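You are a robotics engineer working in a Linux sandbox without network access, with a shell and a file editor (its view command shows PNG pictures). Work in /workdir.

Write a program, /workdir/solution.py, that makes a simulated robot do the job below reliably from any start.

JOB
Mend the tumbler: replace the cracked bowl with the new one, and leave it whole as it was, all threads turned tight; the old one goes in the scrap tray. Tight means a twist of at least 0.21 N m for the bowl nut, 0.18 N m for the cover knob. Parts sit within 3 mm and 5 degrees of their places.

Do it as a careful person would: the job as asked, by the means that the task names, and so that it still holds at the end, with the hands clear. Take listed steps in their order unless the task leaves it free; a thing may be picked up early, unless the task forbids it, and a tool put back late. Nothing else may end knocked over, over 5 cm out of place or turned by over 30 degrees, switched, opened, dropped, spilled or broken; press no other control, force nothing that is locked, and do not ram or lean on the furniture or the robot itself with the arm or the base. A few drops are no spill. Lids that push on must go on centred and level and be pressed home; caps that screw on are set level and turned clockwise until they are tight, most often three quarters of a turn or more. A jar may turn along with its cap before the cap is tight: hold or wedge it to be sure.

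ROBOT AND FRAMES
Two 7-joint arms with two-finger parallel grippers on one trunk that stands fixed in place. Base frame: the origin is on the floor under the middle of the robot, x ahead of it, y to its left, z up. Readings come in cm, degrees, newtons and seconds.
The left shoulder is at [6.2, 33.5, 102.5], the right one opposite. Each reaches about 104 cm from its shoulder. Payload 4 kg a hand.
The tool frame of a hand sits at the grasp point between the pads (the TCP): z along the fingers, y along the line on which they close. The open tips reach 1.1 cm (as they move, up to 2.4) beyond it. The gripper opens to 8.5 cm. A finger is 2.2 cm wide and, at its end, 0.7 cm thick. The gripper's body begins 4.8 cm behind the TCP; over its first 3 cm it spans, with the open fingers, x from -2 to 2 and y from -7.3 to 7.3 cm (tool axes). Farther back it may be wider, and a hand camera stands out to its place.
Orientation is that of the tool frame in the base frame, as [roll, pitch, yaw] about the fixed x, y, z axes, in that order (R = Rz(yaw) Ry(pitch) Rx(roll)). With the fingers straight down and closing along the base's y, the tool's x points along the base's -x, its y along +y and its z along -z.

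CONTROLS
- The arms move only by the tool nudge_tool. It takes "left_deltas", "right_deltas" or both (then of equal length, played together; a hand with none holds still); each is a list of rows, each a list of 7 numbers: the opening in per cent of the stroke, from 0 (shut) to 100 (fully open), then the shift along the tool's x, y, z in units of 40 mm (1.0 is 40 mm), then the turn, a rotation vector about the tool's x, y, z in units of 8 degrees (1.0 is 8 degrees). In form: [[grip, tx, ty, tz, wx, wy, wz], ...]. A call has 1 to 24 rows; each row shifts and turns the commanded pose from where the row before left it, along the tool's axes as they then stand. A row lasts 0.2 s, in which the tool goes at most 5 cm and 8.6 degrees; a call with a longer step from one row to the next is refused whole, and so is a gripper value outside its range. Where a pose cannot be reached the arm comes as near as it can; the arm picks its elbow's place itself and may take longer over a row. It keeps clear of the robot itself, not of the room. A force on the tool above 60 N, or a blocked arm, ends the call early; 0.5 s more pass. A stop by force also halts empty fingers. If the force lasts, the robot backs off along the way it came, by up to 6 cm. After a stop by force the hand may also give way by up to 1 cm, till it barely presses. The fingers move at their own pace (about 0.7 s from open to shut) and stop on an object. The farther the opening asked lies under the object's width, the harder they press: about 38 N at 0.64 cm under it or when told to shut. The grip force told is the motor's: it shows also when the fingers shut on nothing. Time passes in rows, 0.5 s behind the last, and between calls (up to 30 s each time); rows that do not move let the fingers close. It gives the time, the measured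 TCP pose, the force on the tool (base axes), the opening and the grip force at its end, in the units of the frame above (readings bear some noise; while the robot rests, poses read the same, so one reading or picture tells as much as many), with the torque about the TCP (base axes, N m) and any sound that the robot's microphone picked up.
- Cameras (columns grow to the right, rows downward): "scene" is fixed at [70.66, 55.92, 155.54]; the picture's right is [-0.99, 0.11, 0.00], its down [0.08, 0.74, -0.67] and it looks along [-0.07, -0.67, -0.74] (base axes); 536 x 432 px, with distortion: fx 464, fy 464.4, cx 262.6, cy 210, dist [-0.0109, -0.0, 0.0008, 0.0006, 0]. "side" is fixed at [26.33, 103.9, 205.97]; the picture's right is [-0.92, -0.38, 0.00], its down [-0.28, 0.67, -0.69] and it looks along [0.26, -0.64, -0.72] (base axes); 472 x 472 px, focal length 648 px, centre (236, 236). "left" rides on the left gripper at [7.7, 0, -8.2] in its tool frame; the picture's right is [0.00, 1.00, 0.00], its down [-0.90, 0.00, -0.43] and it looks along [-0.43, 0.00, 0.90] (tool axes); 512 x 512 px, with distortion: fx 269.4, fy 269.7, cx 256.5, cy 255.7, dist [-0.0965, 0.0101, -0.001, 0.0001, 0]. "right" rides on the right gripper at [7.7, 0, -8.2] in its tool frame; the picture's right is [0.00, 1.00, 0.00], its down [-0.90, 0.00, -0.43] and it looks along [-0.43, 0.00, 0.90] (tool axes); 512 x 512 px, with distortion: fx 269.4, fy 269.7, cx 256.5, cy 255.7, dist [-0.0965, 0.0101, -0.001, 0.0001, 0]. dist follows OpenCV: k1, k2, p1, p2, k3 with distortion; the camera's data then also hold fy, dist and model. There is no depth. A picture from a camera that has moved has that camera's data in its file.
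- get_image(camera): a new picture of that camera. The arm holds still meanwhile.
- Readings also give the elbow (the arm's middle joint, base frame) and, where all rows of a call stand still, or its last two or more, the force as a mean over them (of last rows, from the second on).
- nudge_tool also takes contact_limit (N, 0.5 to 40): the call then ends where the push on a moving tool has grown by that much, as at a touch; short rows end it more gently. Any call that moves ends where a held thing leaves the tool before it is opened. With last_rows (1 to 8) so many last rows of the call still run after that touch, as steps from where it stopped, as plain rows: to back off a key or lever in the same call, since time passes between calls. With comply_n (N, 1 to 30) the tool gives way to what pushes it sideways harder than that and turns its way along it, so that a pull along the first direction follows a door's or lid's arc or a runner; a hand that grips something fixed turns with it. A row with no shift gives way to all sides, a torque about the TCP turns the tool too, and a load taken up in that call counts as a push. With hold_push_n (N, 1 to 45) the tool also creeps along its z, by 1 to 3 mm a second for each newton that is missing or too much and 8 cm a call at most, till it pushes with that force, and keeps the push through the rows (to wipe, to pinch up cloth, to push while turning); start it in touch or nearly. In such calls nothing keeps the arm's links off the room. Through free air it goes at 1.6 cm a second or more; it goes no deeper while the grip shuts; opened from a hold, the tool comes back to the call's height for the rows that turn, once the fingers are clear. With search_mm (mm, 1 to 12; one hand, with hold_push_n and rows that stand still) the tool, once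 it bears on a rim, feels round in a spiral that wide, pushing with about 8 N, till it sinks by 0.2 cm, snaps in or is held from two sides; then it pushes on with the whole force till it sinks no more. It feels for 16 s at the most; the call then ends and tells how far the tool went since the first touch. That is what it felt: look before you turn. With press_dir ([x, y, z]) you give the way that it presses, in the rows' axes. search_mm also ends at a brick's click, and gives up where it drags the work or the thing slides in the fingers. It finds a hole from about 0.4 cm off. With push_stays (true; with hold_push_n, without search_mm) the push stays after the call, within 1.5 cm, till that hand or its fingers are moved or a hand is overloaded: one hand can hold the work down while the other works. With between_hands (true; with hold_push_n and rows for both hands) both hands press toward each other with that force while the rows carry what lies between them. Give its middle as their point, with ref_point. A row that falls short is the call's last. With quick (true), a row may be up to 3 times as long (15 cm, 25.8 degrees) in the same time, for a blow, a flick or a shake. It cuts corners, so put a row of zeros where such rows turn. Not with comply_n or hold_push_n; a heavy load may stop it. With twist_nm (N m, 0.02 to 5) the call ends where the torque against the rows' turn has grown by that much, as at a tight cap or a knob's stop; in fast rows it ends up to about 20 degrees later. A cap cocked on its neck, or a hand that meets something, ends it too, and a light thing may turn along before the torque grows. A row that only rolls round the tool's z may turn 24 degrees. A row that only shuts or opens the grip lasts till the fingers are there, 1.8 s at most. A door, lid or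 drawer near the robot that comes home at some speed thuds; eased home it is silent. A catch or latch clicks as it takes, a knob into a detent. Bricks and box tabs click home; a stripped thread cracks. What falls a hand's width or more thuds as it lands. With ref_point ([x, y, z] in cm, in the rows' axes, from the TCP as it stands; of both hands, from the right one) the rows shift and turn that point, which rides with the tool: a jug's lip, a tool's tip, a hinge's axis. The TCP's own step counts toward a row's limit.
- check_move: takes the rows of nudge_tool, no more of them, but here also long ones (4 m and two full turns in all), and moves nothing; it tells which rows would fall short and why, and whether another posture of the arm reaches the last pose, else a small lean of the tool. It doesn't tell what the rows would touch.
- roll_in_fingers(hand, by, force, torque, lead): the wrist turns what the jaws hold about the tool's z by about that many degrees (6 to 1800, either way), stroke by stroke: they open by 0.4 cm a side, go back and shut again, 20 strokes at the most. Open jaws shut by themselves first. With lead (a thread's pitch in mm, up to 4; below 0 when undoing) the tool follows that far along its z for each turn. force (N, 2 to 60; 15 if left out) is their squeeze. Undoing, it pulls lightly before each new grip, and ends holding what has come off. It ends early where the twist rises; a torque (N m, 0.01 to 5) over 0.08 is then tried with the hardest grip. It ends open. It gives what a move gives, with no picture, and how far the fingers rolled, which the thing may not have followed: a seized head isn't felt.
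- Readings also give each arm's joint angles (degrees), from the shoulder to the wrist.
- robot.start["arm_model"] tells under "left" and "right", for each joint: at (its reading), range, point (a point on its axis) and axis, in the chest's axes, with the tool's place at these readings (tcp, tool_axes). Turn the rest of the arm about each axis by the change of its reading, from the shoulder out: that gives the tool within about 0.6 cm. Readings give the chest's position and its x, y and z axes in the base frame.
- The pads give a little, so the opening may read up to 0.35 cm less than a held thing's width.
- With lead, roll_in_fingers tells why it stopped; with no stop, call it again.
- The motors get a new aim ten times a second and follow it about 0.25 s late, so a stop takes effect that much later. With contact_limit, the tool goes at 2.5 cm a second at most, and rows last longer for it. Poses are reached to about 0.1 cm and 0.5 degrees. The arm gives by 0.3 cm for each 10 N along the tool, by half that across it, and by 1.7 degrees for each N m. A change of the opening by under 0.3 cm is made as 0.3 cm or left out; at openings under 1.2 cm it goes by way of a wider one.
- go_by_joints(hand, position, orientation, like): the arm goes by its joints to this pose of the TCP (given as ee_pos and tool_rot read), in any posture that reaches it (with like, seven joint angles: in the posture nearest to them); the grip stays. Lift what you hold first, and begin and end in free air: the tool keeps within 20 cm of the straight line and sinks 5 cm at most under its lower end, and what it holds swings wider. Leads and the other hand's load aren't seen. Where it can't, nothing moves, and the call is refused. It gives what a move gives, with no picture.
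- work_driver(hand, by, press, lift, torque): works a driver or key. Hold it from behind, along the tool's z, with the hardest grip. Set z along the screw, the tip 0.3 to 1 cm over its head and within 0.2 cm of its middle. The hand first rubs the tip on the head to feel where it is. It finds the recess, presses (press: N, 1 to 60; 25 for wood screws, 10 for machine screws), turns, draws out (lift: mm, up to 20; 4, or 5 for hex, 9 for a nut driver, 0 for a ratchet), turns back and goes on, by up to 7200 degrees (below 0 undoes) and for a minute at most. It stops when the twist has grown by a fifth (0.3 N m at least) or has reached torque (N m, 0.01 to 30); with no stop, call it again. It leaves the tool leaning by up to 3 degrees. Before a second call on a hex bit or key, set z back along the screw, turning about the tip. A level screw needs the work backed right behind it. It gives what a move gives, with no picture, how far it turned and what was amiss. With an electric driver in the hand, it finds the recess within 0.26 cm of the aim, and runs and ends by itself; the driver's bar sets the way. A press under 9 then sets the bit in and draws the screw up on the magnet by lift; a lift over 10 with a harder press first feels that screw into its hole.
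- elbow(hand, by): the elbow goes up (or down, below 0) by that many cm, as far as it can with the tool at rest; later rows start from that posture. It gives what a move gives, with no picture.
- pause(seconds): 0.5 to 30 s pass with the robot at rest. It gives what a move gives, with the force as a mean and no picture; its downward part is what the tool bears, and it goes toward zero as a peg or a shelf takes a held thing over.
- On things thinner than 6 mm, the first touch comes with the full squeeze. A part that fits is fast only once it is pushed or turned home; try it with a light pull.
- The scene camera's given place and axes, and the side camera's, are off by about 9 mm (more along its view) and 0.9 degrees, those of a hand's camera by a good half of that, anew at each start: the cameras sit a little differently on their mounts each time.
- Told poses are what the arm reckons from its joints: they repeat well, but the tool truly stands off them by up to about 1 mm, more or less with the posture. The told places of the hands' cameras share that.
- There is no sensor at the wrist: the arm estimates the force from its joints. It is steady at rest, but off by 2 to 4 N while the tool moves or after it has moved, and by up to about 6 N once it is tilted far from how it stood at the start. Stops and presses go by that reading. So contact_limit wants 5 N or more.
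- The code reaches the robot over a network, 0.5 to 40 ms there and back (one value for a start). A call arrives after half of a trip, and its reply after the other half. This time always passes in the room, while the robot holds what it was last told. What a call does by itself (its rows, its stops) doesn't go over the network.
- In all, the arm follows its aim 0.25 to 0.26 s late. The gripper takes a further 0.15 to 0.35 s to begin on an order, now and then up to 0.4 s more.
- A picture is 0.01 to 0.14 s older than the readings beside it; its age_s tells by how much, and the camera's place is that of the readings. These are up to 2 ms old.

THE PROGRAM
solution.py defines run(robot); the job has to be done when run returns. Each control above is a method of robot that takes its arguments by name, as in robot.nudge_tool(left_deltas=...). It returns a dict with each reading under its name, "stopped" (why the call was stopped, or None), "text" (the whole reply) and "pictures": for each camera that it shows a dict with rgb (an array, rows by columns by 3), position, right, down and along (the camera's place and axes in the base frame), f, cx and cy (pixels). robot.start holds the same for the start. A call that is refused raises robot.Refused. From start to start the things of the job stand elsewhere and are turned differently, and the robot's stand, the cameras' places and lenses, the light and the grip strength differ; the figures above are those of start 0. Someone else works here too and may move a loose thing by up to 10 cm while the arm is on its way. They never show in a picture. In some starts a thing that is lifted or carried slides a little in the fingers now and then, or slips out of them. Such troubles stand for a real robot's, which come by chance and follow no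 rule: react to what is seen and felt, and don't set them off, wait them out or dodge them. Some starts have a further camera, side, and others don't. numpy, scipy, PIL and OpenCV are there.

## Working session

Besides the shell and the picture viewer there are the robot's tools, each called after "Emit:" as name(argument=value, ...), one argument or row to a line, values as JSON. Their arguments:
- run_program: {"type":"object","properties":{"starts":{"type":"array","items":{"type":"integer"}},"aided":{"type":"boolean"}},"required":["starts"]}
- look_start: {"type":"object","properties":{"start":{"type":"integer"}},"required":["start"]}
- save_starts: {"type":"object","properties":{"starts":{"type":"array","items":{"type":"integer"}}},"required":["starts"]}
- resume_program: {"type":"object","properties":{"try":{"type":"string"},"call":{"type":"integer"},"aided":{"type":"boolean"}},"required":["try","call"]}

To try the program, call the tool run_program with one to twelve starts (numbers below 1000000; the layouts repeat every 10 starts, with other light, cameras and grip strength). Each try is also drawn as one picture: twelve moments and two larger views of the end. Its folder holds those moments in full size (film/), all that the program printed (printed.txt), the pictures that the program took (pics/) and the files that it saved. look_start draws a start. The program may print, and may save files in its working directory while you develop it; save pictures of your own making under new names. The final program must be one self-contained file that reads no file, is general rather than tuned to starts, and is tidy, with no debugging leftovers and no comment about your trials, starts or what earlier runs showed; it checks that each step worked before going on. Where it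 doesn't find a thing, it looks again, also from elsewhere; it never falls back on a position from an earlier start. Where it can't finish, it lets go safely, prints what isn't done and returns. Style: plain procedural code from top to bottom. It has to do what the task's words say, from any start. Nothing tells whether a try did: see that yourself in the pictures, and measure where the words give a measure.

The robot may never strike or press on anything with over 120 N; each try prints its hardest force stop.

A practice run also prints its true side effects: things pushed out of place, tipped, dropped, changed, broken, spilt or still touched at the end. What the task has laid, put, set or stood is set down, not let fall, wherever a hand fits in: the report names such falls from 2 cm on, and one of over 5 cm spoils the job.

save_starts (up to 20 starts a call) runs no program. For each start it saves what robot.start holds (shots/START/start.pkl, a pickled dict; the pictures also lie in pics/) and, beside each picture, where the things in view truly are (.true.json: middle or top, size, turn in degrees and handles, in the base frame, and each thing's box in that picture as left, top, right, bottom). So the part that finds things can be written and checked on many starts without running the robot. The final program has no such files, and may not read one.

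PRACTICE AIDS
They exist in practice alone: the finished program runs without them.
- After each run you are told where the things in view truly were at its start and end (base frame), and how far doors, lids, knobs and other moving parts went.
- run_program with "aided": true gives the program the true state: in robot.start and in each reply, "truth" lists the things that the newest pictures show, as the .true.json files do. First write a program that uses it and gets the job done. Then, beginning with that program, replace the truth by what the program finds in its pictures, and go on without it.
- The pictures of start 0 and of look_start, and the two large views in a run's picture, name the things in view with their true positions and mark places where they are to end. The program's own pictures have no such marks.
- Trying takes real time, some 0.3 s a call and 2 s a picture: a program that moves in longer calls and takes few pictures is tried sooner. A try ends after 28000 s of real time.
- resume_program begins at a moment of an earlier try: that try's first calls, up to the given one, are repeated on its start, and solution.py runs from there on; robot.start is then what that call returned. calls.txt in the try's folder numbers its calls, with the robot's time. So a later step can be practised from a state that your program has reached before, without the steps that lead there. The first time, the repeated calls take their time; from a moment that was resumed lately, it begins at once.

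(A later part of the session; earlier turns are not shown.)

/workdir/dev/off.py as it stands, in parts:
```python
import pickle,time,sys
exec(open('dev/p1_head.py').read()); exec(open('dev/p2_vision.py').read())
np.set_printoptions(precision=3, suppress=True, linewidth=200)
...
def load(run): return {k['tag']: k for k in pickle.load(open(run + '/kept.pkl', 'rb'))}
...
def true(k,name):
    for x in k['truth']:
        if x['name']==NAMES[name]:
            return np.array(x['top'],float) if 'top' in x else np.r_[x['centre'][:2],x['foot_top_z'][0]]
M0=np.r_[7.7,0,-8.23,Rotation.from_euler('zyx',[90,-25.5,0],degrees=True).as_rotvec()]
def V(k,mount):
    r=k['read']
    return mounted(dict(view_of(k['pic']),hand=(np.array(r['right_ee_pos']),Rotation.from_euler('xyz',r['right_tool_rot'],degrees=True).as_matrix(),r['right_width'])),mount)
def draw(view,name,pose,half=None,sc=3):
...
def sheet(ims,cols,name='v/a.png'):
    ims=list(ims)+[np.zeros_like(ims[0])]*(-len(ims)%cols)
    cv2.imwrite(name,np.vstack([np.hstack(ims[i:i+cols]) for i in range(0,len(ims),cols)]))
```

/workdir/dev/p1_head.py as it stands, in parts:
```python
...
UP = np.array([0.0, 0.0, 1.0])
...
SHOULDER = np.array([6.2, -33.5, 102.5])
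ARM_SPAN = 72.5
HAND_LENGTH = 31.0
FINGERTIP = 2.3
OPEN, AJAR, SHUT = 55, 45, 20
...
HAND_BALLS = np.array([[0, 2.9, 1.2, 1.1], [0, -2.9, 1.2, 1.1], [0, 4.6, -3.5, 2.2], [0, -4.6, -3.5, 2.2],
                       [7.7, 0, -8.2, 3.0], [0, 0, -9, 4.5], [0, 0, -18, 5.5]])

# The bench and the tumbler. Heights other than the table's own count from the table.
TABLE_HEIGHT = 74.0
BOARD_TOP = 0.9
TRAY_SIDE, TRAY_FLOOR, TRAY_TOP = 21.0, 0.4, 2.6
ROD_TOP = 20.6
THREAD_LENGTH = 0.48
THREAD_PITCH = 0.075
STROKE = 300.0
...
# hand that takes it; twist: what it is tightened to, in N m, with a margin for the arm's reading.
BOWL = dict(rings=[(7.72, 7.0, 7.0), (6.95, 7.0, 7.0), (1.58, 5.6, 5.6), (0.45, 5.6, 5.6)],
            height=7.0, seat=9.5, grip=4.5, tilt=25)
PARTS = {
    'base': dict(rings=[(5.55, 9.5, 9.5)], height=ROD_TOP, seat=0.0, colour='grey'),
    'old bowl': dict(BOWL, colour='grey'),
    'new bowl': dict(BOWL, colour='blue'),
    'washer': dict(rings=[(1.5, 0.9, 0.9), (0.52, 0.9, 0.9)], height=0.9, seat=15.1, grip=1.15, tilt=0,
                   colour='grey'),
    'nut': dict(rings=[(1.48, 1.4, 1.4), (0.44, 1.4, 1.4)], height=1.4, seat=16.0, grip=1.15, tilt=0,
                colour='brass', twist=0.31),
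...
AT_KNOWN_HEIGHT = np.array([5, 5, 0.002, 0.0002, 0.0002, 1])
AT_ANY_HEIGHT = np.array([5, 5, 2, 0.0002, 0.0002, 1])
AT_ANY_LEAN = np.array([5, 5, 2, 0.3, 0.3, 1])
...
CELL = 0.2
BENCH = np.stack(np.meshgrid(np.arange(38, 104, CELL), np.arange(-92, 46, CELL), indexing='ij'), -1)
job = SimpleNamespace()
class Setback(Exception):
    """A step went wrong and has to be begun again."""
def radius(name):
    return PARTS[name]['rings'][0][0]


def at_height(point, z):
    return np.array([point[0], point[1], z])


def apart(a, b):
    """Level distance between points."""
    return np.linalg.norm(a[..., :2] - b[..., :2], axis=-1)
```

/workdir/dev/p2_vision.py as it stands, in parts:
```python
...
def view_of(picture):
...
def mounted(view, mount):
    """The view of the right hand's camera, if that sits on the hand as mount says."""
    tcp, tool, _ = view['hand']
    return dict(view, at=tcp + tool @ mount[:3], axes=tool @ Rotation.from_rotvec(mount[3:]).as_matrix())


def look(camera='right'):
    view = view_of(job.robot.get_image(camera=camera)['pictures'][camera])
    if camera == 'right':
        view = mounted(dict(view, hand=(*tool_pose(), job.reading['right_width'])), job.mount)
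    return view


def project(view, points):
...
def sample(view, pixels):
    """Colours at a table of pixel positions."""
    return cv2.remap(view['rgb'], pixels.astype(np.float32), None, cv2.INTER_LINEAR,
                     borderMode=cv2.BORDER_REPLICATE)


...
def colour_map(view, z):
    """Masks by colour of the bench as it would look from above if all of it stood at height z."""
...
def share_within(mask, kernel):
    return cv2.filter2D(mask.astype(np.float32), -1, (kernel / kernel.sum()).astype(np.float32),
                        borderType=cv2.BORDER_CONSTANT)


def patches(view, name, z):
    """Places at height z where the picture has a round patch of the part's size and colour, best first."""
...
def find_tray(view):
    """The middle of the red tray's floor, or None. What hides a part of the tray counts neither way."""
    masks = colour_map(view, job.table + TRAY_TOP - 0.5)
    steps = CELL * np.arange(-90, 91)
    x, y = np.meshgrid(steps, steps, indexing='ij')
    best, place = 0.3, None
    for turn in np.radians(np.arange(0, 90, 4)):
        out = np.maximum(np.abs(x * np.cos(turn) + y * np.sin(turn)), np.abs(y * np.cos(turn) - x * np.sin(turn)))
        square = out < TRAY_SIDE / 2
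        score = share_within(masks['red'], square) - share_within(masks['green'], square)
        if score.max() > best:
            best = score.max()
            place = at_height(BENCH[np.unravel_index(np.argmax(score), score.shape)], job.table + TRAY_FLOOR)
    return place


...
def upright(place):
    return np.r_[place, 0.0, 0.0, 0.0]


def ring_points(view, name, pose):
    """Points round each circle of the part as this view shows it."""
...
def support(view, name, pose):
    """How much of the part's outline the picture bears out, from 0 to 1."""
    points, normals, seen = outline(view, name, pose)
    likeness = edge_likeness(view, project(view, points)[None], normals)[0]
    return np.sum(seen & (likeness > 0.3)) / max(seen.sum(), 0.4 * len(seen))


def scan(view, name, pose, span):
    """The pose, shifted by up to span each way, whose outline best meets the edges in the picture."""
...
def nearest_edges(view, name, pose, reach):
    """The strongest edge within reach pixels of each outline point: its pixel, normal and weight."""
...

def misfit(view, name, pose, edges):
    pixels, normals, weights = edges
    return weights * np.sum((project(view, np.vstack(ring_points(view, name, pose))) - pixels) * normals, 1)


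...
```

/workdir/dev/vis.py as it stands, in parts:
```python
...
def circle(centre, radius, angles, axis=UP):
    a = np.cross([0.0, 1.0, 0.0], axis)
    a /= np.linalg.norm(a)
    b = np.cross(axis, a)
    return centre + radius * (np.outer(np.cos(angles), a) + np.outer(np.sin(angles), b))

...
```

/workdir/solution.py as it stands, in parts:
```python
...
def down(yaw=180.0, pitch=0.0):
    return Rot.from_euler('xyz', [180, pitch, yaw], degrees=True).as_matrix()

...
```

```bash
cd /workdir; python3 - <<'E'
import re
p=open('dev/p1_head.py').read()
p=p.replace("[(7.72, 7.0, 7.0), (6.95, 7.0, 7.0), (1.58, 5.6, 5.6), (0.45, 5.6, 5.6)]","[(7.8, 7.0, 7.0), (7.1, 7.0, 7.0), (1.55, 5.65, 5.65), (0.45, 5.65, 5.65)]")
p=p.replace("(5.55, 9.5, 9.5)","(5.6, 9.5, 9.5)").replace("(1.5, 0.9, 0.9), (0.52","(1.48, 0.9, 0.9), (0.52").replace("(1.48, 1.4, 1.4), (0.44, 1.4, 1.4)","(1.47, 1.38, 1.38), (0.45, 1.38, 1.38)")
open('dev/p1_head.py','w').write(p)
p=open('dev/p2_vision.py').read()
a=p.index("def misfit(")
p=p[:a]+'''def misfit(view, name, pose, edges, bloom=0.0):
    pixels, normals, weights = edges
    points = np.vstack(ring_points(view, name, pose))
    return weights * (np.sum((project(view, points) - pixels) * normals, 1) + bloom)


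def fit(views, name, guesses, leeway):
    """The one pose that best suits the edges in all the views, given a guess for each view."""
    first = pose = guesses[0]
    for reach in (3, 1.5):
        edges = [nearest_edges(view, name, guess, reach) for view, guess in zip(views, guesses)]
        pose = least_squares(
            lambda p: np.concatenate([misfit(v, name, p, e) for v, e in zip(views, edges)]
                                     + [0.3 * (p - first) / leeway]),
            pose, loss='soft_l1', f_scale=reach / 5, x_scale=np.minimum(leeway, 1), max_nfev=25).x
        guesses = [pose] * len(views)
    return pose


def match(view, name, place, span, leeway=AT_KNOWN_HEIGHT):
    """The pose of the part if the view shows it within span of this place, else None."""
    pose = fit([view], name, [scan(view, name, upright(place), span)], leeway)
    return pose if support(view, name, pose) > 0.55 else None


def sight(view, name, expected, levels):
    """The pose of the part: where it is expected, or else anywhere in the view at one of these heights."""
    pose = match(view, name, expected, 0.7, AT_ANY_HEIGHT)
    if pose is not None:
        return pose
    others = [place for other, place in job.places.items() if other != name]
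    poses = [match(view, name, place, 0.5 + 0.2 * radius(name), AT_ANY_HEIGHT)
             for level in levels for place in patches(view, name, level)
             if all(apart(place, other) > 2 for other in others)]
    return max((pose for pose in poses if pose is not None), key=lambda p: support(view, name, p), default=None)


def triangulate(above, aslant, name, seen):
    """The pose of a part that was seen from above, with its height from a second view; None if they differ."""
    second = match(aslant, name, seen[:3], 1.0)
    if second is None:
        return None
    pose = fit([above, aslant], name, [seen, second], AT_ANY_LEAN if radius(name) > 2 else AT_ANY_HEIGHT)
    return pose if min(support(view, name, pose) for view in (above, aslant)) > 0.5 else None


def calibrate(views, place):
    """Where the camera truly sits on the hand, and where the cover is, from views of it all round."""
    told = np.r_[job.mount, place, 0.3]
    leeway = np.array([0.5, 0.5, 0.8, 0.009, 0.009, 0.009, 5, 5, 0.02, 0.3])
    values = told
    for reach in (30, 12, 4, 2):
        edges = [nearest_edges(mounted(view, values[:6]), 'cover', upright(values[6:9]), reach) for view in views]
        values = least_squares(
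            lambda p: np.concatenate([misfit(mounted(v, p[:6]), 'cover', upright(p[6:9]), e, bloom=p[9])
                                      for v, e in zip(views, edges)] + [0.3 * (p - told) / leeway]),
            values, loss='cauchy', f_scale=max(0.5, reach / 8), x_scale=np.minimum(leeway, 1), max_nfev=40).x
    return values[:6], values[6:9]


'''
p=p.replace("""        square = out < TRAY_SIDE / 2
        score = share_within(masks['red'], square) - share_within(masks['green'], square)
""","""        score = share_within(1.0 * masks['red'] - masks['green'], out < TRAY_SIDE / 2)
""").replace("steps = CELL * np.arange(-90, 91)","steps = CELL * np.arange(-75, 76)").replace("np.arange(0, 90, 4)","np.arange(0, 90, 6)")
open('dev/p2_vision.py','w').write(p)
E
cat > dev/p3_motion.py <<'E'
# ---------------------------------------------------------------- moving the hand

def tool_pose():
    return (np.array(job.reading['right_ee_pos'], float),
            Rotation.from_euler('xyz', job.reading['right_tool_rot'], degrees=True).as_matrix())


def bearing(point):
    return np.degrees(np.arctan2(point[1] - SHOULDER[1], point[0] - SHOULDER[0]))


def facing(point, tilt=0.0, turn=0.0):
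    """Tool axes for work at this point: fingers down, leaning out by tilt, the camera on the far side."""
    return Rotation.from_euler('xyz', [180, -tilt, bearing(point) + turn], degrees=True).as_matrix()


def spare_reach(tcp, tool):
    return ARM_SPAN - np.linalg.norm(tcp - HAND_LENGTH * tool[:, 2] - SHOULDER)


def rows_between(start, old, point, tool, pace):
    """Steps (shift and turn, in the tool's axes) along the straight line from one pose to another."""
    turn = Rotation.from_matrix(old.T @ tool).as_rotvec(degrees=True)
    count = max(1, int(np.ceil(max(np.linalg.norm(point - start) / pace, np.linalg.norm(turn) / 8))))
    return [np.r_[(point - start) / count @ old @ Rotation.from_rotvec(turn * i / count, degrees=True).as_matrix(),
                  turn / count] for i in range(count)]


def as_deltas(steps, opening):
    return [[opening, *(step / [4, 4, 4, 8, 8, 8]).tolist()] for step in steps]


def play(steps, **limits):
    """Runs the steps and tells whether they ran to their end. A part that leaves the fingers is a setback."""
    for first in range(0, len(steps), 24):
        job.reading = job.robot.nudge_tool(right_deltas=as_deltas(steps[first:first + 24], job.opening), **limits)
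        if job.held and job.reading['right_width'] < 2.4:
            name, job.held = job.held, None
            job.lost_at = at_height(tool_pose()[0], job.table)
            raise Setback(f'the {name} slipped out of the fingers')
        if job.reading['stopped']:
            return False
    return True


def set_opening(opening):
    if opening != job.opening:
        job.opening = opening
        play([np.zeros(6)])


def move(point, tool, pace=3.0, **limits):
    return play(rows_between(*tool_pose(), point, tool, pace), **limits)


def go(point, tool, within=0.5):
    """Moves through free air, and corrects till the hand is that near."""
    for _ in range(4):
        tcp, old = tool_pose()
        turn = Rotation.from_matrix(old.T @ tool).magnitude()
        if np.linalg.norm(tcp - point) < within and turn < within / 10:
            return
        if not move(point, tool):
            raise Setback('the hand met something on its way')
    if np.linalg.norm(tool_pose()[0] - point) > within + 0.3:
        raise Setback('the arm fell short of its aim')


def feel_to(z, pace=0.25, force=6):
    """Moves the TCP straight up or down to this height, gently. Tells whether it got there without a touch."""
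    tcp, tool = tool_pose()
    return move(at_height(tcp, z), tool, pace, contact_limit=force)


def roll_to(turn, pace=23.5, sink=0.0, **limits):
    """Rolls the upright hand till it stands this many degrees anticlockwise of its middle position."""
    tcp, tool = tool_pose()
    angle = (np.degrees(np.arctan2(tool[1, 0], tool[0, 0])) - bearing(tcp) + 180) % 360 - 180 - turn
    count = max(1, int(np.ceil(abs(angle) / pace)))
    return play([np.array([0, 0, sink, 0, 0, angle]) / count] * count, **limits)


def cruise_heights():
    """Heights of the TCP at which the hand and its load clear the things on the bench, and the tumbler."""
    hang = -(tool_pose()[1] @ job.hold)[2] if job.held else FINGERTIP + 0.6
    return job.table + BOARD_TOP + BOWL['height'] + 1.2 + hang, job.table + ROD_TOP + 0.7 + hang


def by_tumbler(points):
    return apart(points, job.axis) < 17


def travel(point, tool, within=0.5):
    """Takes the hand to this point, or as near above it as is safe, passing over whatever stands between."""
    start, old = tool_pose()
    low, high = cruise_heights()
    safe = high if by_tumbler(start) else low
    if start[2] < safe - 0.3 and not feel_to(safe, pace=0.5, force=12):
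        raise Setback('the hand caught on something as it rose')
    start = tool_pose()[0]
    end = at_height(point, max(point[2], high if by_tumbler(point) else low))
    shares = np.linspace(0, 1, 50)
    crossing = shares[by_tumbler(start + shares[:, None] * (end - start))]
    turn = Rotation.from_matrix(old.T @ tool).as_rotvec()
    for share in crossing[[0, -1]] if len(crossing) else []:
        via = start + share * (end - start)
        if via[2] < high - 0.3:
            axes = old @ Rotation.from_rotvec(share * turn).as_matrix()
            via[2] = high
            while spare_reach(via, axes) < 0:
                via -= 0.01 * at_height(via - SHOULDER, 0)
            go(via, axes, within=1.0)
    go(end, tool, within)


def clearance(tcp, tool, name):
    """The least gap between the open hand and the things that stand about, other than this part."""
    balls = tcp + HAND_BALLS[:, :3] @ tool.T
    things = [(place, radius(other), PARTS[other]['height']) for other, place in job.places.items() if other != name]
    things.append((at_height(job.axis, job.table), radius('cover'), ROD_TOP + 0.6))
    return min(np.min(np.hypot(np.maximum(apart(balls, place) - size, 0),
                               np.maximum(balls[:, 2] - place[2] - height, 0)) - HAND_BALLS[:, 3])
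               for place, size, height in things)


def grasp_point(name, place, tool):
    return place + PARTS[name]['grip'] * UP - 1.4 * tool[:, 2]


def approach(name, place):
    """Tool axes with which the hand best gets at the part; it leans more than usual only if it has to."""
    def merit(tool):
        tcp = grasp_point(name, place, tool)
        return min(spare_reach(tcp, tool), 0) + min(clearance(tcp, tool, name), 0.8)

    tilt = PARTS[name]['tilt']
    return max((facing(place, lean, turn) for lean in (tilt, tilt + 12, tilt + 24)
                for turn in (0, 30, -30, 60, -60, 90, -90, 135, -135)), key=merit)


def look_down(point, tilt=0, height=0.0):
    """A view with the camera right above this point, from as low as is safe or from this height."""
    for lean in range(tilt, 46, 5):
        tool = facing(point, lean)
        tcp = point - tool @ job.mount[:3]
        low, high = cruise_heights()
        tcp[2] = max(height, high if by_tumbler(tcp) or by_tumbler(point) else low)
        if spare_reach(tcp, tool) > 0:
            break
    travel(tcp, tool, within=0.15)
    return look()


# ---------------------------------------------------------------- looking round

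def survey():
    """A view of the whole bench."""
    set_opening(OPEN)
    travel(SURVEY_POINT, Rotation.from_euler('xyz', SURVEY_ANGLES, degrees=True).as_matrix(), within=0.3)
    return look()


def bench_levels():
    return job.table + BOARD_TOP, job.table


def map_bench(view):
    """Notes where the new bowl and the tray stand, and how much bare, flat room there is round each point."""
    if 'new bowl' not in job.stack:
        found = patches(view, 'new bowl', job.table + BOARD_TOP)
        if found:
            job.places['new bowl'] = found[0]
    job.tray = find_tray(view)
    green = colour_map(view, job.table + BOARD_TOP / 2)['green'].astype(np.uint8)
    job.room = CELL * cv2.distanceTransform(cv2.medianBlur(green, 3), cv2.DIST_L2, 5)
    bulky = cv2.morphologyEx(1 - green, cv2.MORPH_OPEN, np.ones((15, 15), np.uint8))
    job.headroom = CELL * cv2.distanceTransform(1 - bulky, cv2.DIST_L2, 5)


def free_spot(name, taken=()):
    """The best place on the bench to lay this part, away from the taken places (each with its radius)."""
    size, tilt = radius(name), PARTS[name]['tilt']
    taken = [*taken, *job.blocked, *((place, radius(other)) for other, place in job.places.items() if other != name)]
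    best, spot = -np.inf, None
    for row, column in 5 * np.argwhere(job.room[::5, ::5] > size + 0.3):
        place = at_height(BENCH[row, column], job.table)
        tool = facing(place, tilt)
        tcp = grasp_point(name, place, tool)
        reach = spare_reach(tcp + 10 * UP, tool)
        if reach < 0:
            continue
        camera = np.round((tcp + tool @ job.mount[:3])[:2] / CELL - BENCH[0, 0] / CELL).astype(int)
        margin = min(job.room[row, column] - size, clearance(tcp, tool, name), apart(place, job.axis) - 16,
                     job.headroom[tuple(np.minimum(camera, np.array(job.room.shape) - 1))] - 1,
                     *(apart(place, other) - max(size, 4) - other_size for other, other_size in taken))
        merit = min(margin, 2) + 0.3 * min(margin, 4) + 0.08 * min(reach, 11) - 0.02 * apart(place, job.axis)
        if margin > 0.3 and merit > best:
            best, spot = merit, place
    if spot is None:
        raise Setback(f'there is no room to lay the {name} down')
    return spot


def choose_spot(name):
    """Where this part goes when it comes off."""
    if name == 'old bowl':
        if job.tray is None:
            raise Setback('the scrap tray is not to be seen')
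        return job.tray
    if name == 'knob' and 'cover' in job.stack and 'old bowl' in job.stack:
        return free_spot(name, [(free_spot('cover'), radius('cover') + 1)])
    return free_spot(name)


def search(name):
    """Looks over the whole bench for a part, beginning where it was last known to be."""
    last = job.places[name]
    stands = [np.array([x, y, job.table]) for x in (60, 74) for y in (-62, -40, -18, 6)]
    for stand in [last, *sorted(stands, key=lambda point: apart(point, last))]:
        view = look_down(stand - [7, 0, 0], tilt=25, height=job.table + 26)
        pose = sight(view, name, last, bench_levels())
        if pose is not None:
            return pose
    raise Setback(f'the {name} is nowhere to be seen')


def locate(name):
    """Finds a part that lies on the bench. Gives its pose, and leaves the hand above it, ready to take it."""
    set_opening(OPEN)
    for _ in range(4):
        above = look_down(job.places[name], PARTS[name]['tilt'])
        seen = sight(above, name, job.places[name], bench_levels())
        if seen is None:
            seen = search(name)
        job.places[name] = at_height(seen, np.clip(seen[2], job.table, job.table + BOARD_TOP))
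        if apart(seen, above['at']) > 1.5:
            continue
        tool = approach(name, job.places[name])
        tcp = grasp_point(name, job.places[name], tool)
        travel(tcp, tool, within=0.15)
        if radius(name) < 2:
            feel_to(tcp[2] + 4, pace=0.5)
        pose = triangulate(above, look(), name, seen)
        if pose is not None:
            job.places[name] = pose[:3]
            return pose
    raise Setback(f'the {name} could not be made out clearly')


def on_rod(name):
    """Looks at the tumbler and notes where its rod stands. Gives the part's pose if it is on the rod."""
    set_opening(OPEN)
    marker = [part for part in job.stack if radius(part) > 2][-1]
    level = job.table + PARTS[marker]['seat']
    for _ in range(3):
        above = look_down(job.axis)
        seen = sight(above, marker, at_height(job.axis, level), [level])
        if seen is None or abs(seen[2] - level) > 1:
            break
        shift = apart(seen, job.axis)
        if marker == 'base' or shift > 0.25:
            job.axis = at_height(seen, job.table)
        if shift < 1:
            break
    seen = match(above, name, at_height(job.axis, job.table + PARTS[name]['seat']), 0.5, AT_ANY_HEIGHT)
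    if seen is None:
        return None
    travel(job.axis, facing(job.axis), within=0.15)
    pose = triangulate(above, look(), name, seen)
    return pose if pose is not None and pose[2] > job.table + PARTS[name]['seat'] - 0.45 else None


# ---------------------------------------------------------------- taking, carrying and laying down

def shut_on(name):
    set_opening(SHUT)
    if not 2.6 < job.reading['right_width'] < 3.4:
        set_opening(OPEN)
        raise Setback(f'the fingers did not close on the {name}')


def reach_round(name, place, tool):
    """Brings the open fingers down round the part."""
    tcp = grasp_point(name, place, tool)
    set_opening(OPEN)
    if apart(tool_pose()[0], tcp) > 2:
        travel(tcp, tool)
    go(at_height(tcp, tool_pose()[0][2]), tool, within=0.15)
    if not feel_to(tcp[2] + 0.3, pace=0.45, force=7):
        raise Setback(f'the fingers met something above the {name}')
    go(tcp, tool, within=0.03)


def take_hold(name, place):
    """Notes that the fingers now hold the part, which has this place."""
    tcp, tool = tool_pose()
    job.held, job.hold = name, (place - tcp) @ tool * [1, 0, 1]
    job.lost_at = at_height(place, job.table)
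    job.places.pop(name, None)
    job.stack = [part for part in job.stack if part != name]


def held_place():
    tcp, tool = tool_pose()
    return tcp + tool @ job.hold


def held_pose():
    """How the camera sees the held part lie in the hand: its place and its axis, in the tool's axes."""
    tcp, tool = tool_pose()
    pose = match(look(), job.held, held_place(), 0.5, AT_ANY_LEAN if radius(job.held) > 2 else AT_KNOWN_HEIGHT)
    return None if pose is None else np.array([pose[:3] - tcp, [pose[3], pose[4], 1]]) @ tool


def carry_to(point, within=0.5):
    """Carries the held part to above this point, keeping it upright. Gives the tool axes."""
    tool = facing(point, np.degrees(np.arccos(min(-tool_pose()[1][2, 2], 1))) if job.tilt is None else job.tilt)
    travel(point - tool @ job.hold, tool, within)
    return tool


def lower_to(z):
    """Lowers the held part till it bears on something or its underside is at this height, which it gives."""
    before = np.inf
    while before - held_place()[2] > 0.3 and held_place()[2] > z + 0.8 or before == np.inf:
        before = held_place()[2]
        if feel_to(tool_pose()[0][2] + z - before):
            break
    return held_place()[2]


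def let_go():
    job.held = None
    set_opening(OPEN)


def lay_down():
    """Sets the held part down at its spot on the bench."""
    name = job.held
    carry_to(job.spot)
    if name == 'old bowl':
        tray = find_tray(look('left'))
        if tray is not None and apart(tray, job.spot) > 3.5:
            job.spot = job.tray = tray
            carry_to(job.spot)
    feel_to(tool_pose()[0][2] + job.table + BOARD_TOP + 1.5 - held_place()[2], pace=0.5)
    if lower_to(job.table - 0.8) > job.table + BOARD_TOP + 1.4:
        job.blocked.append((job.spot, 4))
        job.spot = free_spot(name)
        raise Setback(f'something lies where the {name} was to go')
    job.places[name] = at_height(job.spot, np.clip(held_place()[2], job.table, job.table + BOARD_TOP))
    let_go()


E
cat > dev/p4_task.py <<'E'
# ---------------------------------------------------------------- threads

def regrip(name, turn, rise):
    """Opens, rolls to this turn, and takes the threaded part again, which stands this far over its seat."""
    set_opening(AJAR)
    roll_to(turn)
    tool = tool_pose()[1]
    tcp = grasp_point(name, job.axis + (PARTS[name]['seat'] + rise) * UP, tool)
    if np.linalg.norm(tool_pose()[0] - tcp) > 0.08:
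        move(tcp, tool)
    shut_on(name)


def comes_free():
    """Tries with a light pull whether the gripped part is off its thread."""
    return feel_to(tool_pose()[0][2] + 0.6, pace=0.1, force=7)


def unscrew(name):
    """Turns the part off its thread, stroke by stroke, and ends holding it."""
    lead = THREAD_PITCH * STROKE / 360
    for stroke in range(14):
        rise = min(stroke * lead, THREAD_LENGTH)
        regrip(name, -STROKE / 2, rise)
        roll_to(STROKE / 2, sink=-lead)
        if rise + 2.5 * lead > THREAD_LENGTH and comes_free():
            tcp = tool_pose()[0]
            take_hold(name, tcp - grasp_point(name, np.zeros(3), facing(tcp)))
            return
    raise Setback(f'the {name} does not come off its thread')


def felt_twist(count):
    """The mean torque about the upright, in N m, with which the hand is being turned back."""
    readings = []
    for _ in range(count):
        job.reading = job.robot.pause(seconds=0.5)
        readings.append(job.reading['right_wrist_torque'][2])
    return np.mean(readings)


def tighten(name):
    """Turns on in small steps till the twist is reached. Gives that twist, or None if none builds up."""
    regrip(name, 20, 0.0)
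    set_opening(AJAR)
    idle = felt_twist(12)
    shut_on(name)
    for step in range(20):
        play([np.array([0, 0, 0, 0, 0, 2.0])] * 2)
        twist = felt_twist(3) - idle
        if twist > PARTS[name]['twist'] - 0.05:
            twist = felt_twist(10) - idle
            if twist > PARTS[name]['twist']:
                return twist
        elif step >= 6 and twist < 0.08:
            break
    return None


def screw_on(name):
    """Turns the gripped part, which bears on the top of its thread, down till it is tight."""
    lead = THREAD_PITCH * STROKE / 360
    rise = THREAD_LENGTH
    for stroke in range(14):
        if not roll_to(-STROKE / 2, pace=23.5 if 0 < stroke < 5 else 12, sink=lead, twist_nm=0.15):
            twist = tighten(name)
            if twist is not None:
                print(f'The {name} is tight: {twist:.2f} N m.')
                return
        rise = max(rise - lead, 0.0)
        if stroke == 1 and comes_free():
            take_hold(name, tool_pose()[0] - grasp_point(name, np.zeros(3), facing(job.axis)))
            raise Setback(f'the {name} did not catch its thread')
        regrip(name, STROKE / 2, rise)
    raise Setback(f'the {name} does not get tight')


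# ---------------------------------------------------------------- the steps of the job

def find_tumbler(name):
    """Brings both arms to their stations, finds the tumbler by its cover, and calibrates the camera on it."""
    reading = job.reading
    steps = rows_between(np.array(reading['left_ee_pos']),
                         Rotation.from_euler('xyz', reading['left_tool_rot'], degrees=True).as_matrix(),
                         WATCH_POINT, Rotation.from_euler('xyz', WATCH_ANGLES, degrees=True).as_matrix(), 4.0)
    job.robot.nudge_tool(left_deltas=as_deltas(steps[:24], 100))
    job.reading = job.robot.go_by_joints(hand='right', position=(SURVEY_POINT + job.stray).tolist(),
                                         orientation=SURVEY_ANGLES, like=SURVEY_JOINTS)
    job.stray = np.array([4, 9 if job.stray[1] <= 0 else -9, -2])
    set_opening(OPEN)
    views = [look()]
    level = TABLE_HEIGHT + PARTS[name]['seat']
    poses = [match(views[0], name, place, 2.0, AT_ANY_HEIGHT) for place in patches(views[0], name, level)[:3]]
    poses = [pose for pose in poses if pose is not None]
    if not poses:
        raise Setback('the tumbler is not to be seen')
    job.axis = at_height(poses[0], TABLE_HEIGHT)
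    heading = facing(job.axis)
    for out, aside, height, tilt, turn in ((-5, 0, 27, 30, 0), (-5, -4, 26, 0, 140), (-5, 4, 26, 0, 45),
                                           (-2, -4, 25, 0, -50), (0, 0, 25, 0, -145), (0, 0, 25, 0, 0)):
        go(job.axis + heading @ [out, aside, -height], facing(job.axis, tilt, turn), within=0.2)
        views.append(look())
    mount, place = calibrate(views, at_height(job.axis, level))
    if min(support(mounted(view, mount), name, upright(place)) for view in views) < 0.5:
        raise Setback('the views of the cover do not agree')
    job.mount, job.table = mount, place[2] - PARTS[name]['seat']
    job.axis = at_height(place, job.table)


def lift_off(name, pose):
    """Takes the part that is on the rod into the hand."""
    job.tilt = PARTS[name]['tilt']
    place = at_height(job.axis, pose[2] if pose[2] > job.table + PARTS[name]['seat'] + 0.3
                      else job.table + PARTS[name]['seat'])
    reach_round(name, place, facing(job.axis, job.tilt))
    if 'twist' in PARTS[name]:
        unscrew(name)
        feel_to(cruise_heights()[1], pace=0.5, force=12)
        roll_to(0)
    else:
        shut_on(name)
        take_hold(name, place)


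def pick_up(name):
    """Finds the part on the bench and takes it into the hand. Tells whether it is held upright and as usual."""
    pose = locate(name)
    place, tool = pose[:3], approach(name, pose[:3])
    for level in bench_levels():
        if abs(place[2] - level) < 0.25:
            place = at_height(place, level)
    job.tilt = np.degrees(np.arccos(min(-tool[2, 2], 1)))
    reach_round(name, place, tool)
    shut_on(name)
    take_hold(name, place)
    job.spot = place
    return abs(job.tilt - PARTS[name]['tilt']) < 1 and np.hypot(*pose[3:5]) < 0.03


def take_off(name):
    """Takes the part off the tumbler and lays it down."""
    if name not in job.places:
        map_bench(survey())
        job.spot = choose_spot(name)
        pose = on_rod(name)
        if pose is not None:
            lift_off(name, pose)
            lay_down()
            return
        if name in job.stack:
            raise Setback(f'the {name} is not to be seen on the tumbler')
        job.places[name] = job.lost_at
    locate(name)


def scrap(name):
    """Sees to it that the old bowl stands in the tray."""
    for _ in range(3):
        job.places.setdefault(name, job.lost_at)
        map_bench(survey())
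        tray = choose_spot(name)
        pose = locate(name)
        if apart(pose, tray) < 3 and pose[2] < tray[2] + 0.6:
            return
        pick_up(name)
        job.spot = tray
        lay_down()
    raise Setback(f'the {name} does not stay in the tray')


def slide_onto_rod(name):
    """Fetches the part from the bench and lowers it down the rod till it bears on its seat or its thread."""
    if not pick_up(name):
        job.spot = free_spot(name)
        raise Setback(f'the {name} lay awkwardly and is laid down afresh')
    taken = held_pose()
    if taken is None or apart(taken[0], job.hold) > 0.3:
        raise Setback(f'the {name} does not sit squarely in the fingers')
    carry_to(job.axis, within=0.03)
    now = held_pose()
    if now is None or apart(now[0], taken[0]) > 0.1 or np.linalg.norm(now[1] - taken[1]) > 0.02:
        raise Setback(f'the {name} has slid in the fingers')
    seat = job.table + PARTS[name]['seat'] + (THREAD_LENGTH if 'twist' in PARTS[name] else 0)
    if abs(lower_to(seat - 0.7) - seat) > 0.45:
        raise Setback(f'the {name} did not go down onto its seat')
    job.held = None


def put_on(name):
    """Puts the part in its place on the tumbler, tightens it if it has a thread, and checks how it sits."""
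    pose = None if name in job.places else on_rod(name)
    if pose is None:
        job.places.setdefault(name, job.lost_at)
        slide_onto_rod(name)
    elif pose[2] > job.table + PARTS[name]['seat'] + (THREAD_LENGTH if 'twist' in PARTS[name] else 0) + 0.3:
        job.spot = free_spot(name)
        lift_off(name, pose)
        raise Setback(f'the {name} sat too high')
    elif 'twist' in PARTS[name]:
        reach_round(name, at_height(job.axis, pose[2]), facing(job.axis))
        shut_on(name)
    if 'twist' in PARTS[name]:
        screw_on(name)
    let_go()
    job.stack = [part for part in job.stack if part != name] + [name]
    pose = on_rod(name)
    if pose is None or abs(pose[2] - job.table - PARTS[name]['seat']) > 0.3 or apart(pose, job.axis) > 0.3:
        job.stack.remove(name)
        raise Setback(f'the {name} does not sit in its place')
    if name == 'nut':
        job.axis = at_height(pose, job.table)


def free_the_hand():
    """Lays down what the hand holds, and opens it."""
    for _ in range(4):
        if job.held:
            try:
                lay_down()
            except (Setback, job.robot.Refused) as reason:
                print(f'Setback: {reason}.')
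    if job.held:
        lower_to(job.table - 0.8)
    let_go()


def persist(step, name):
    """Does a step, beginning it again after a setback. Tells whether it was done."""
    for _ in range(6):
        try:
            step(name)
            return True
        except (Setback, job.robot.Refused) as reason:
            print(f'Setback: {reason}.')
            free_the_hand()
    return False


STEPS = [(find_tumbler, 'cover', 'find the tumbler'),
         (take_off, 'knob', 'unscrew the knob'),
         (take_off, 'cover', 'take off the cover'),
         (take_off, 'nut', 'unscrew the nut'),
         (take_off, 'washer', 'take off the washer'),
         (take_off, 'old bowl', 'take off the cracked bowl'),
         (scrap, 'old bowl', 'put the cracked bowl in the tray'),
         (put_on, 'new bowl', 'put on the new bowl'),
         (put_on, 'washer', 'put on the washer'),
         (put_on, 'nut', 'screw the nut tight'),
         (put_on, 'cover', 'put on the cover'),
         (put_on, 'knob', 'screw the knob tight'),
         (scrap, 'old bowl', 'check that the cracked bowl is still in the tray')]


def begin(robot):
    vars(job).update(robot=robot, reading=robot.start, opening=100, table=TABLE_HEIGHT, axis=None, tray=None,
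                     held=None, hold=None, tilt=0, spot=None, lost_at=None, places={}, blocked=[],
                     stray=np.zeros(3), stack=['base', 'old bowl', 'washer', 'nut', 'cover', 'knob'])
    tcp, tool = tool_pose()
    told = view_of(robot.start['pictures']['right'])
    job.mount = np.r_[(told['at'] - tcp) @ tool, Rotation.from_matrix(tool.T @ told['axes']).as_rotvec()]


def run(robot):
    begin(robot)
    for index, (step, name, _) in enumerate(STEPS):
        if not persist(step, name):
            print('Not done: ' + '; '.join(words for _, _, words in STEPS[index:]) + '.')
            break
    else:
        print('The tumbler is mended and the cracked bowl is in the tray.')
    if job.axis is not None:
        persist(lambda _: survey(), None)
E
python3 - <<'E'
p=open('/workdir/dev/p1_head.py').read()
p=p.replace("# The bench and the tumbler.","""# Where the right hand stands to see the whole bench, and where the left one waits and watches the tray.
SURVEY_POINT, SURVEY_ANGLES = np.array([42.0, -27.0, 124.0]), [180, -40, 0]
SURVEY_JOINTS = [15, -10, 0, 90, 0, 60, 0]
WATCH_POINT, WATCH_ANGLES = np.array([38.0, 36.0, 114.0]), [180, 32, 145]

# The bench and the tumbler.""")
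open('/workdir/dev/p1_head.py','w').write(p)
E
cat > dev/hooks.py <<'E'


# ================================================================ DEV HOOKS
import pickle as _pk, os as _os, time as _time, traceback as _tb, builtins as _bi
np.set_printoptions(precision=3, suppress=True, linewidth=200)
_log = open('log.txt', 'w')
_D = dict(calls=0, truth=None, kept=[], n=0)
_NAMES = {'base': 'vibratory tumbler base', 'old bowl': 'cracked bowl', 'new bowl': 'new bowl', 'washer': 'spacer washer', 'nut': 'bowl nut', 'cover': 'tumbler cover', 'knob': 'cover knob', 'tray': 'scrap tray'}
def L(*a):
    _log.write(' '.join(str(x) for x in a) + '\n'); _log.flush()
def print(*a):
    L('## [%s]' % _D['calls'], *a); _bi.print('[%d s]' % job.reading['time_s'], *a)
def _true(name):
    for x in _D['truth'] or []:
        if x['name'] == _NAMES[name] and ('centre' in x or 'top' in x):
            return np.r_[x['top'], 0] if 'top' in x else np.r_[x['centre'][:2], x['foot_top_z'][0], x['tilt']]
class _Spy:
    def __init__(s, r): s.r = r; s.start = r.start; s.Refused = r.Refused
    def __getattr__(s, name):
        f = getattr(s.r, name)
        def g(**kw):
            _D['calls'] += 1
            try:
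                r = f(**kw)
            except Exception as e:
                L('   REFUSED', name, e); raise
            if name == 'get_image':
                t = r.get('truth'); _D['truth'] = t.get('things', t) if isinstance(t, dict) else t
                _D['pic'] = r['pictures'][kw['camera']]
            elif name == 'pause':
                L('   . %d pause T %s F %s' % (_D['calls'], r['right_wrist_torque'], r['right_wrist_force']))
            else:
                rows = kw.get('right_deltas')
                what = '%s x%d g%s %s' % ('n', len(rows), rows[0][0], np.round(np.sum(rows, 0)[1:] * [4, 4, 4, 8, 8, 8], 2).tolist()) if rows else name
                lim = {k: v for k, v in kw.items() if k in ('contact_limit', 'twist_nm', 'hold_push_n', 'search_mm', 'comply_n')}
                snd = [l for l in r['text'].split('\n') if 'sound' in l.lower() or 'hear' in l.lower() or 'microph' in l.lower()]
                L('   . %d %s %s t%.0f p%s r%s F%s T%s w%s %s %s' % (_D['calls'], what, lim or '', r['time_s'], r['right_ee_pos'], r['right_tool_rot'], r['right_wrist_force'], r['right_wrist_torque'][2], r['right_width'], ('STOP ' + str(r['stopped'])[:150]) if r['stopped'] else '', snd or ''))
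            return r
        return g
_look = look
def look(camera='right'):
    v = _look(camera)
    _D['n'] += 1
    v['id'] = _D['n']
    import inspect
    tag = '/'.join(f.function for f in inspect.stack()[1:4][::-1])
    L('  pic %d (call %d) %s' % (v['id'], _D['calls'], tag))
    _pk.dump(dict(id=v['id'], tag=tag, step=_D.get('step'), pic=_D['pic'], read={k: x for k, x in job.reading.items() if k not in ('pictures', 'truth', 'text')}, truth=_D['truth'], mount=job.mount, table=job.table, camera=camera, held=job.held, hold=job.hold), open('kept.pkl', 'ab'))
    return v
def _err(name, pose):
    t = _true(name)
    return '' if t is None else ('err %s' % (pose[:3] - t[:3]).round(2) if pose is not None else 'true %s' % t[:3]) + (' ttilt %s' % t[3] if t[3] else '')
_match = match
def match(view, name, place, span, leeway=AT_KNOWN_HEIGHT):
    pose = _match(view, name, place, span, leeway)
    L('    match', name, 'pic', view.get('id'), 'near', np.round(place, 2), '->', None if pose is None else '%s sup %.2f' % (pose.round(3), support(view, name, pose)), _err(name, pose))
    return pose
_tri = triangulate
def triangulate(above, aslant, name, seen):
    pose = _tri(above, aslant, name, seen)
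    L('  TRI', name, None if pose is None else '%s sup %.2f %.2f' % (pose.round(3), support(above, name, pose), support(aslant, name, pose)), _err(name, pose), 'axis', job.axis[:2], 'base', _true('base'))
    return pose
_hp = held_pose
def held_pose():
    p = _hp(); t = _true(job.held); tcp, tool = tool_pose()
    L('  HELD', job.held, None if p is None else (p[0] - job.hold, p[1]), 'true', None if t is None else ((t[:3] - tcp) @ tool - job.hold, t[3]))
    return p
_lt = lower_to
def lower_to(z):
    r = _lt(z); L('  LOWER', job.held, 'to %.2f got %.2f' % (z, r)); return r
_ft = find_tray
def find_tray(view):
    p = _ft(view); L('  TRAY', p, _err('tray', p)); return p
_ftw = felt_twist
def felt_twist(count):
    r = _ftw(count); L('  TWIST %.3f (%d) yaw %s' % (r, count, job.reading['right_tool_rot'][2])); return r
_persist = persist
def persist(step, name):
    _D['step'] = '%s %s' % (step.__name__, name)
    L('STEP', _D['step'], 'call', _D['calls'], 't', job.reading['time_s'], 'cpu %.0f' % _time.process_time(), 'axis', job.axis, 'table', job.table, 'mount', job.mount)
    _pk.dump({k: v for k, v in vars(job).items() if k not in ('robot', 'reading', 'room', 'headroom')}, open('state_%d.pkl' % _D['calls'], 'wb'))
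    return _persist(step, name)
_run = run
def run(robot):
    try:
        _run(_Spy(robot))
    except Exception:
        L(_tb.format_exc()); raise
E
cat > dev/build.sh <<'E'
#!/bin/bash
# build.sh [dev] [extra]
cd /workdir
cat dev/p1_head.py dev/p2_vision.py dev/p3_motion.py dev/p4_task.py > solution.py
if [ "$1" = dev ]; then cat dev/hooks.py $2 >> solution.py; fi
python3 -m py_compile solution.py && wc -l solution.py
E
chmod +x dev/build.sh; dev/build.sh dev
cat > dev/t7.py <<'E'
exec(open('dev/off.py').read()); exec(open('dev/p3_motion.py').read())
ims=[]
for s in range(10):
    K=load(f'runs/008_start{s}'); job.mount=M0; job.table=74.0
    T=true(K['s1'],'cover')
    views=[V(K[t],M0) for t in ['s1','c0','c1','c2','c3','c4']]
    job.mount,c=calibrate(views,T); v=mounted(views[0],job.mount)
    job.axis=at_height(c,74.); job.places={}; job.blocked=[]; job.stack=['base','old bowl','washer','nut','cover','knob']
    t0=time.time(); map_bench(v); t1=time.time()
    P=np.dstack([BENCH,np.full(BENCH.shape[:2],74.45)])
    im=sample(v,project(v,P)).clip(0,255).astype(np.uint8)[...,::-1].copy()
    im[job.room==0]//=2
    out=[]
    for n in ['knob','cover','nut','washer']:
        try: sp=choose_spot(n)
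        except Setback as e: out.append(str(e)); continue
        job.places[n]=sp; job.stack.remove(n); out.append((n,sp[:2].round(0).tolist(),int(apart(sp,SHOULDER))))
        q=((sp[:2]-BENCH[0,0])/CELL)[::-1].astype(int)
        cv2.circle(im,tuple(q.tolist()),int(radius(n)/CELL),dict(knob=(0,0,0),cover=(255,255,255),nut=(0,255,255),washer=(255,255,0))[n],2)
    for c,r in [(job.axis,7.8),(job.places['new bowl'],7.8)]:
        cv2.circle(im,tuple(((c[:2]-BENCH[0,0])/CELL)[::-1].astype(int).tolist()),int(r/CELL),(255,0,255),1)
    print(s,round(c[2]-0,2),out,'%.1f %.1f'%(t1-t0,time.time()-t1))
    ims.append(cv2.resize(im[::-1,::-1],None,fx=0.8,fy=0.8))
sheet(ims,3)
E
python3 dev/t7.py
```

```text
1041 solution.py
0 74.9 [('knob', [52.0, -25.0], 46), ('cover', [64.0, -57.0], 62), ('nut', [51.0, -10.0], 50), ('washer', [52.0, -68.0], 57)] 2.5 2.1
1 74.9 [('knob', [53.0, -24.0], 47), ('cover', [76.0, -41.0], 70), ('nut', [63.0, -34.0], 56), ('washer', [54.0, -4.0], 56)] 1.7 2.4
2 74.9 [('knob', [56.0, -59.0], 55), ('cover', [71.0, -62.0], 70), ('nut', [62.0, -51.0], 58), ('washer', [57.0, -67.0], 60)] 1.3 1.1
3 74.9 [('knob', [52.0, -21.0], 47), ('cover', [63.0, -63.0], 64), ('nut', [73.0, -31.0], 66), ('washer', [51.0, -11.0], 50)] 1.5 2.0
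4 74.9 [('knob', [60.0, -58.0], 59), ('cover', [76.0, -47.0], 71), ('nut', [61.0, -48.0], 56), ('washer', [53.0, -63.0], 55)] 1.5 1.8
5 74.9 [('knob', [63.0, -38.0], 56), ('cover', [77.0, -44.0], 71), ('nut', [56.0, -4.0], 57), ('washer', [56.0, 4.0], 62)] 1.0 1.0
6 74.9 [('knob', [57.0, -31.0], 50), ('cover', [63.0, -72.0], 68), ('nut', [76.0, -39.0], 70), ('washer', [56.0, -4.0], 57)] 1.2 0.9
7 74.9 ['there is no room to lay the cover down', 'there is no room to lay the cover down', ('nut', [58.0, -25.0], 52), ('washer', [67.0, -25.0], 61)] 1.2 0.9
8 74.9 [('knob', [57.0, -27.0], 51), ('cover', [64.0, -70.0], 68), ('nut', [63.0, -52.0], 59), ('washer', [73.0, -55.0], 70)] 1.5 1.9
9 74.9 [('knob', [63.0, -34.0], 56), ('cover', [79.0, -39.0], 73), ('nut', [56.0, 5.0], 62), ('washer', [58.0, -69.0], 62)] 1.5 1.7
```

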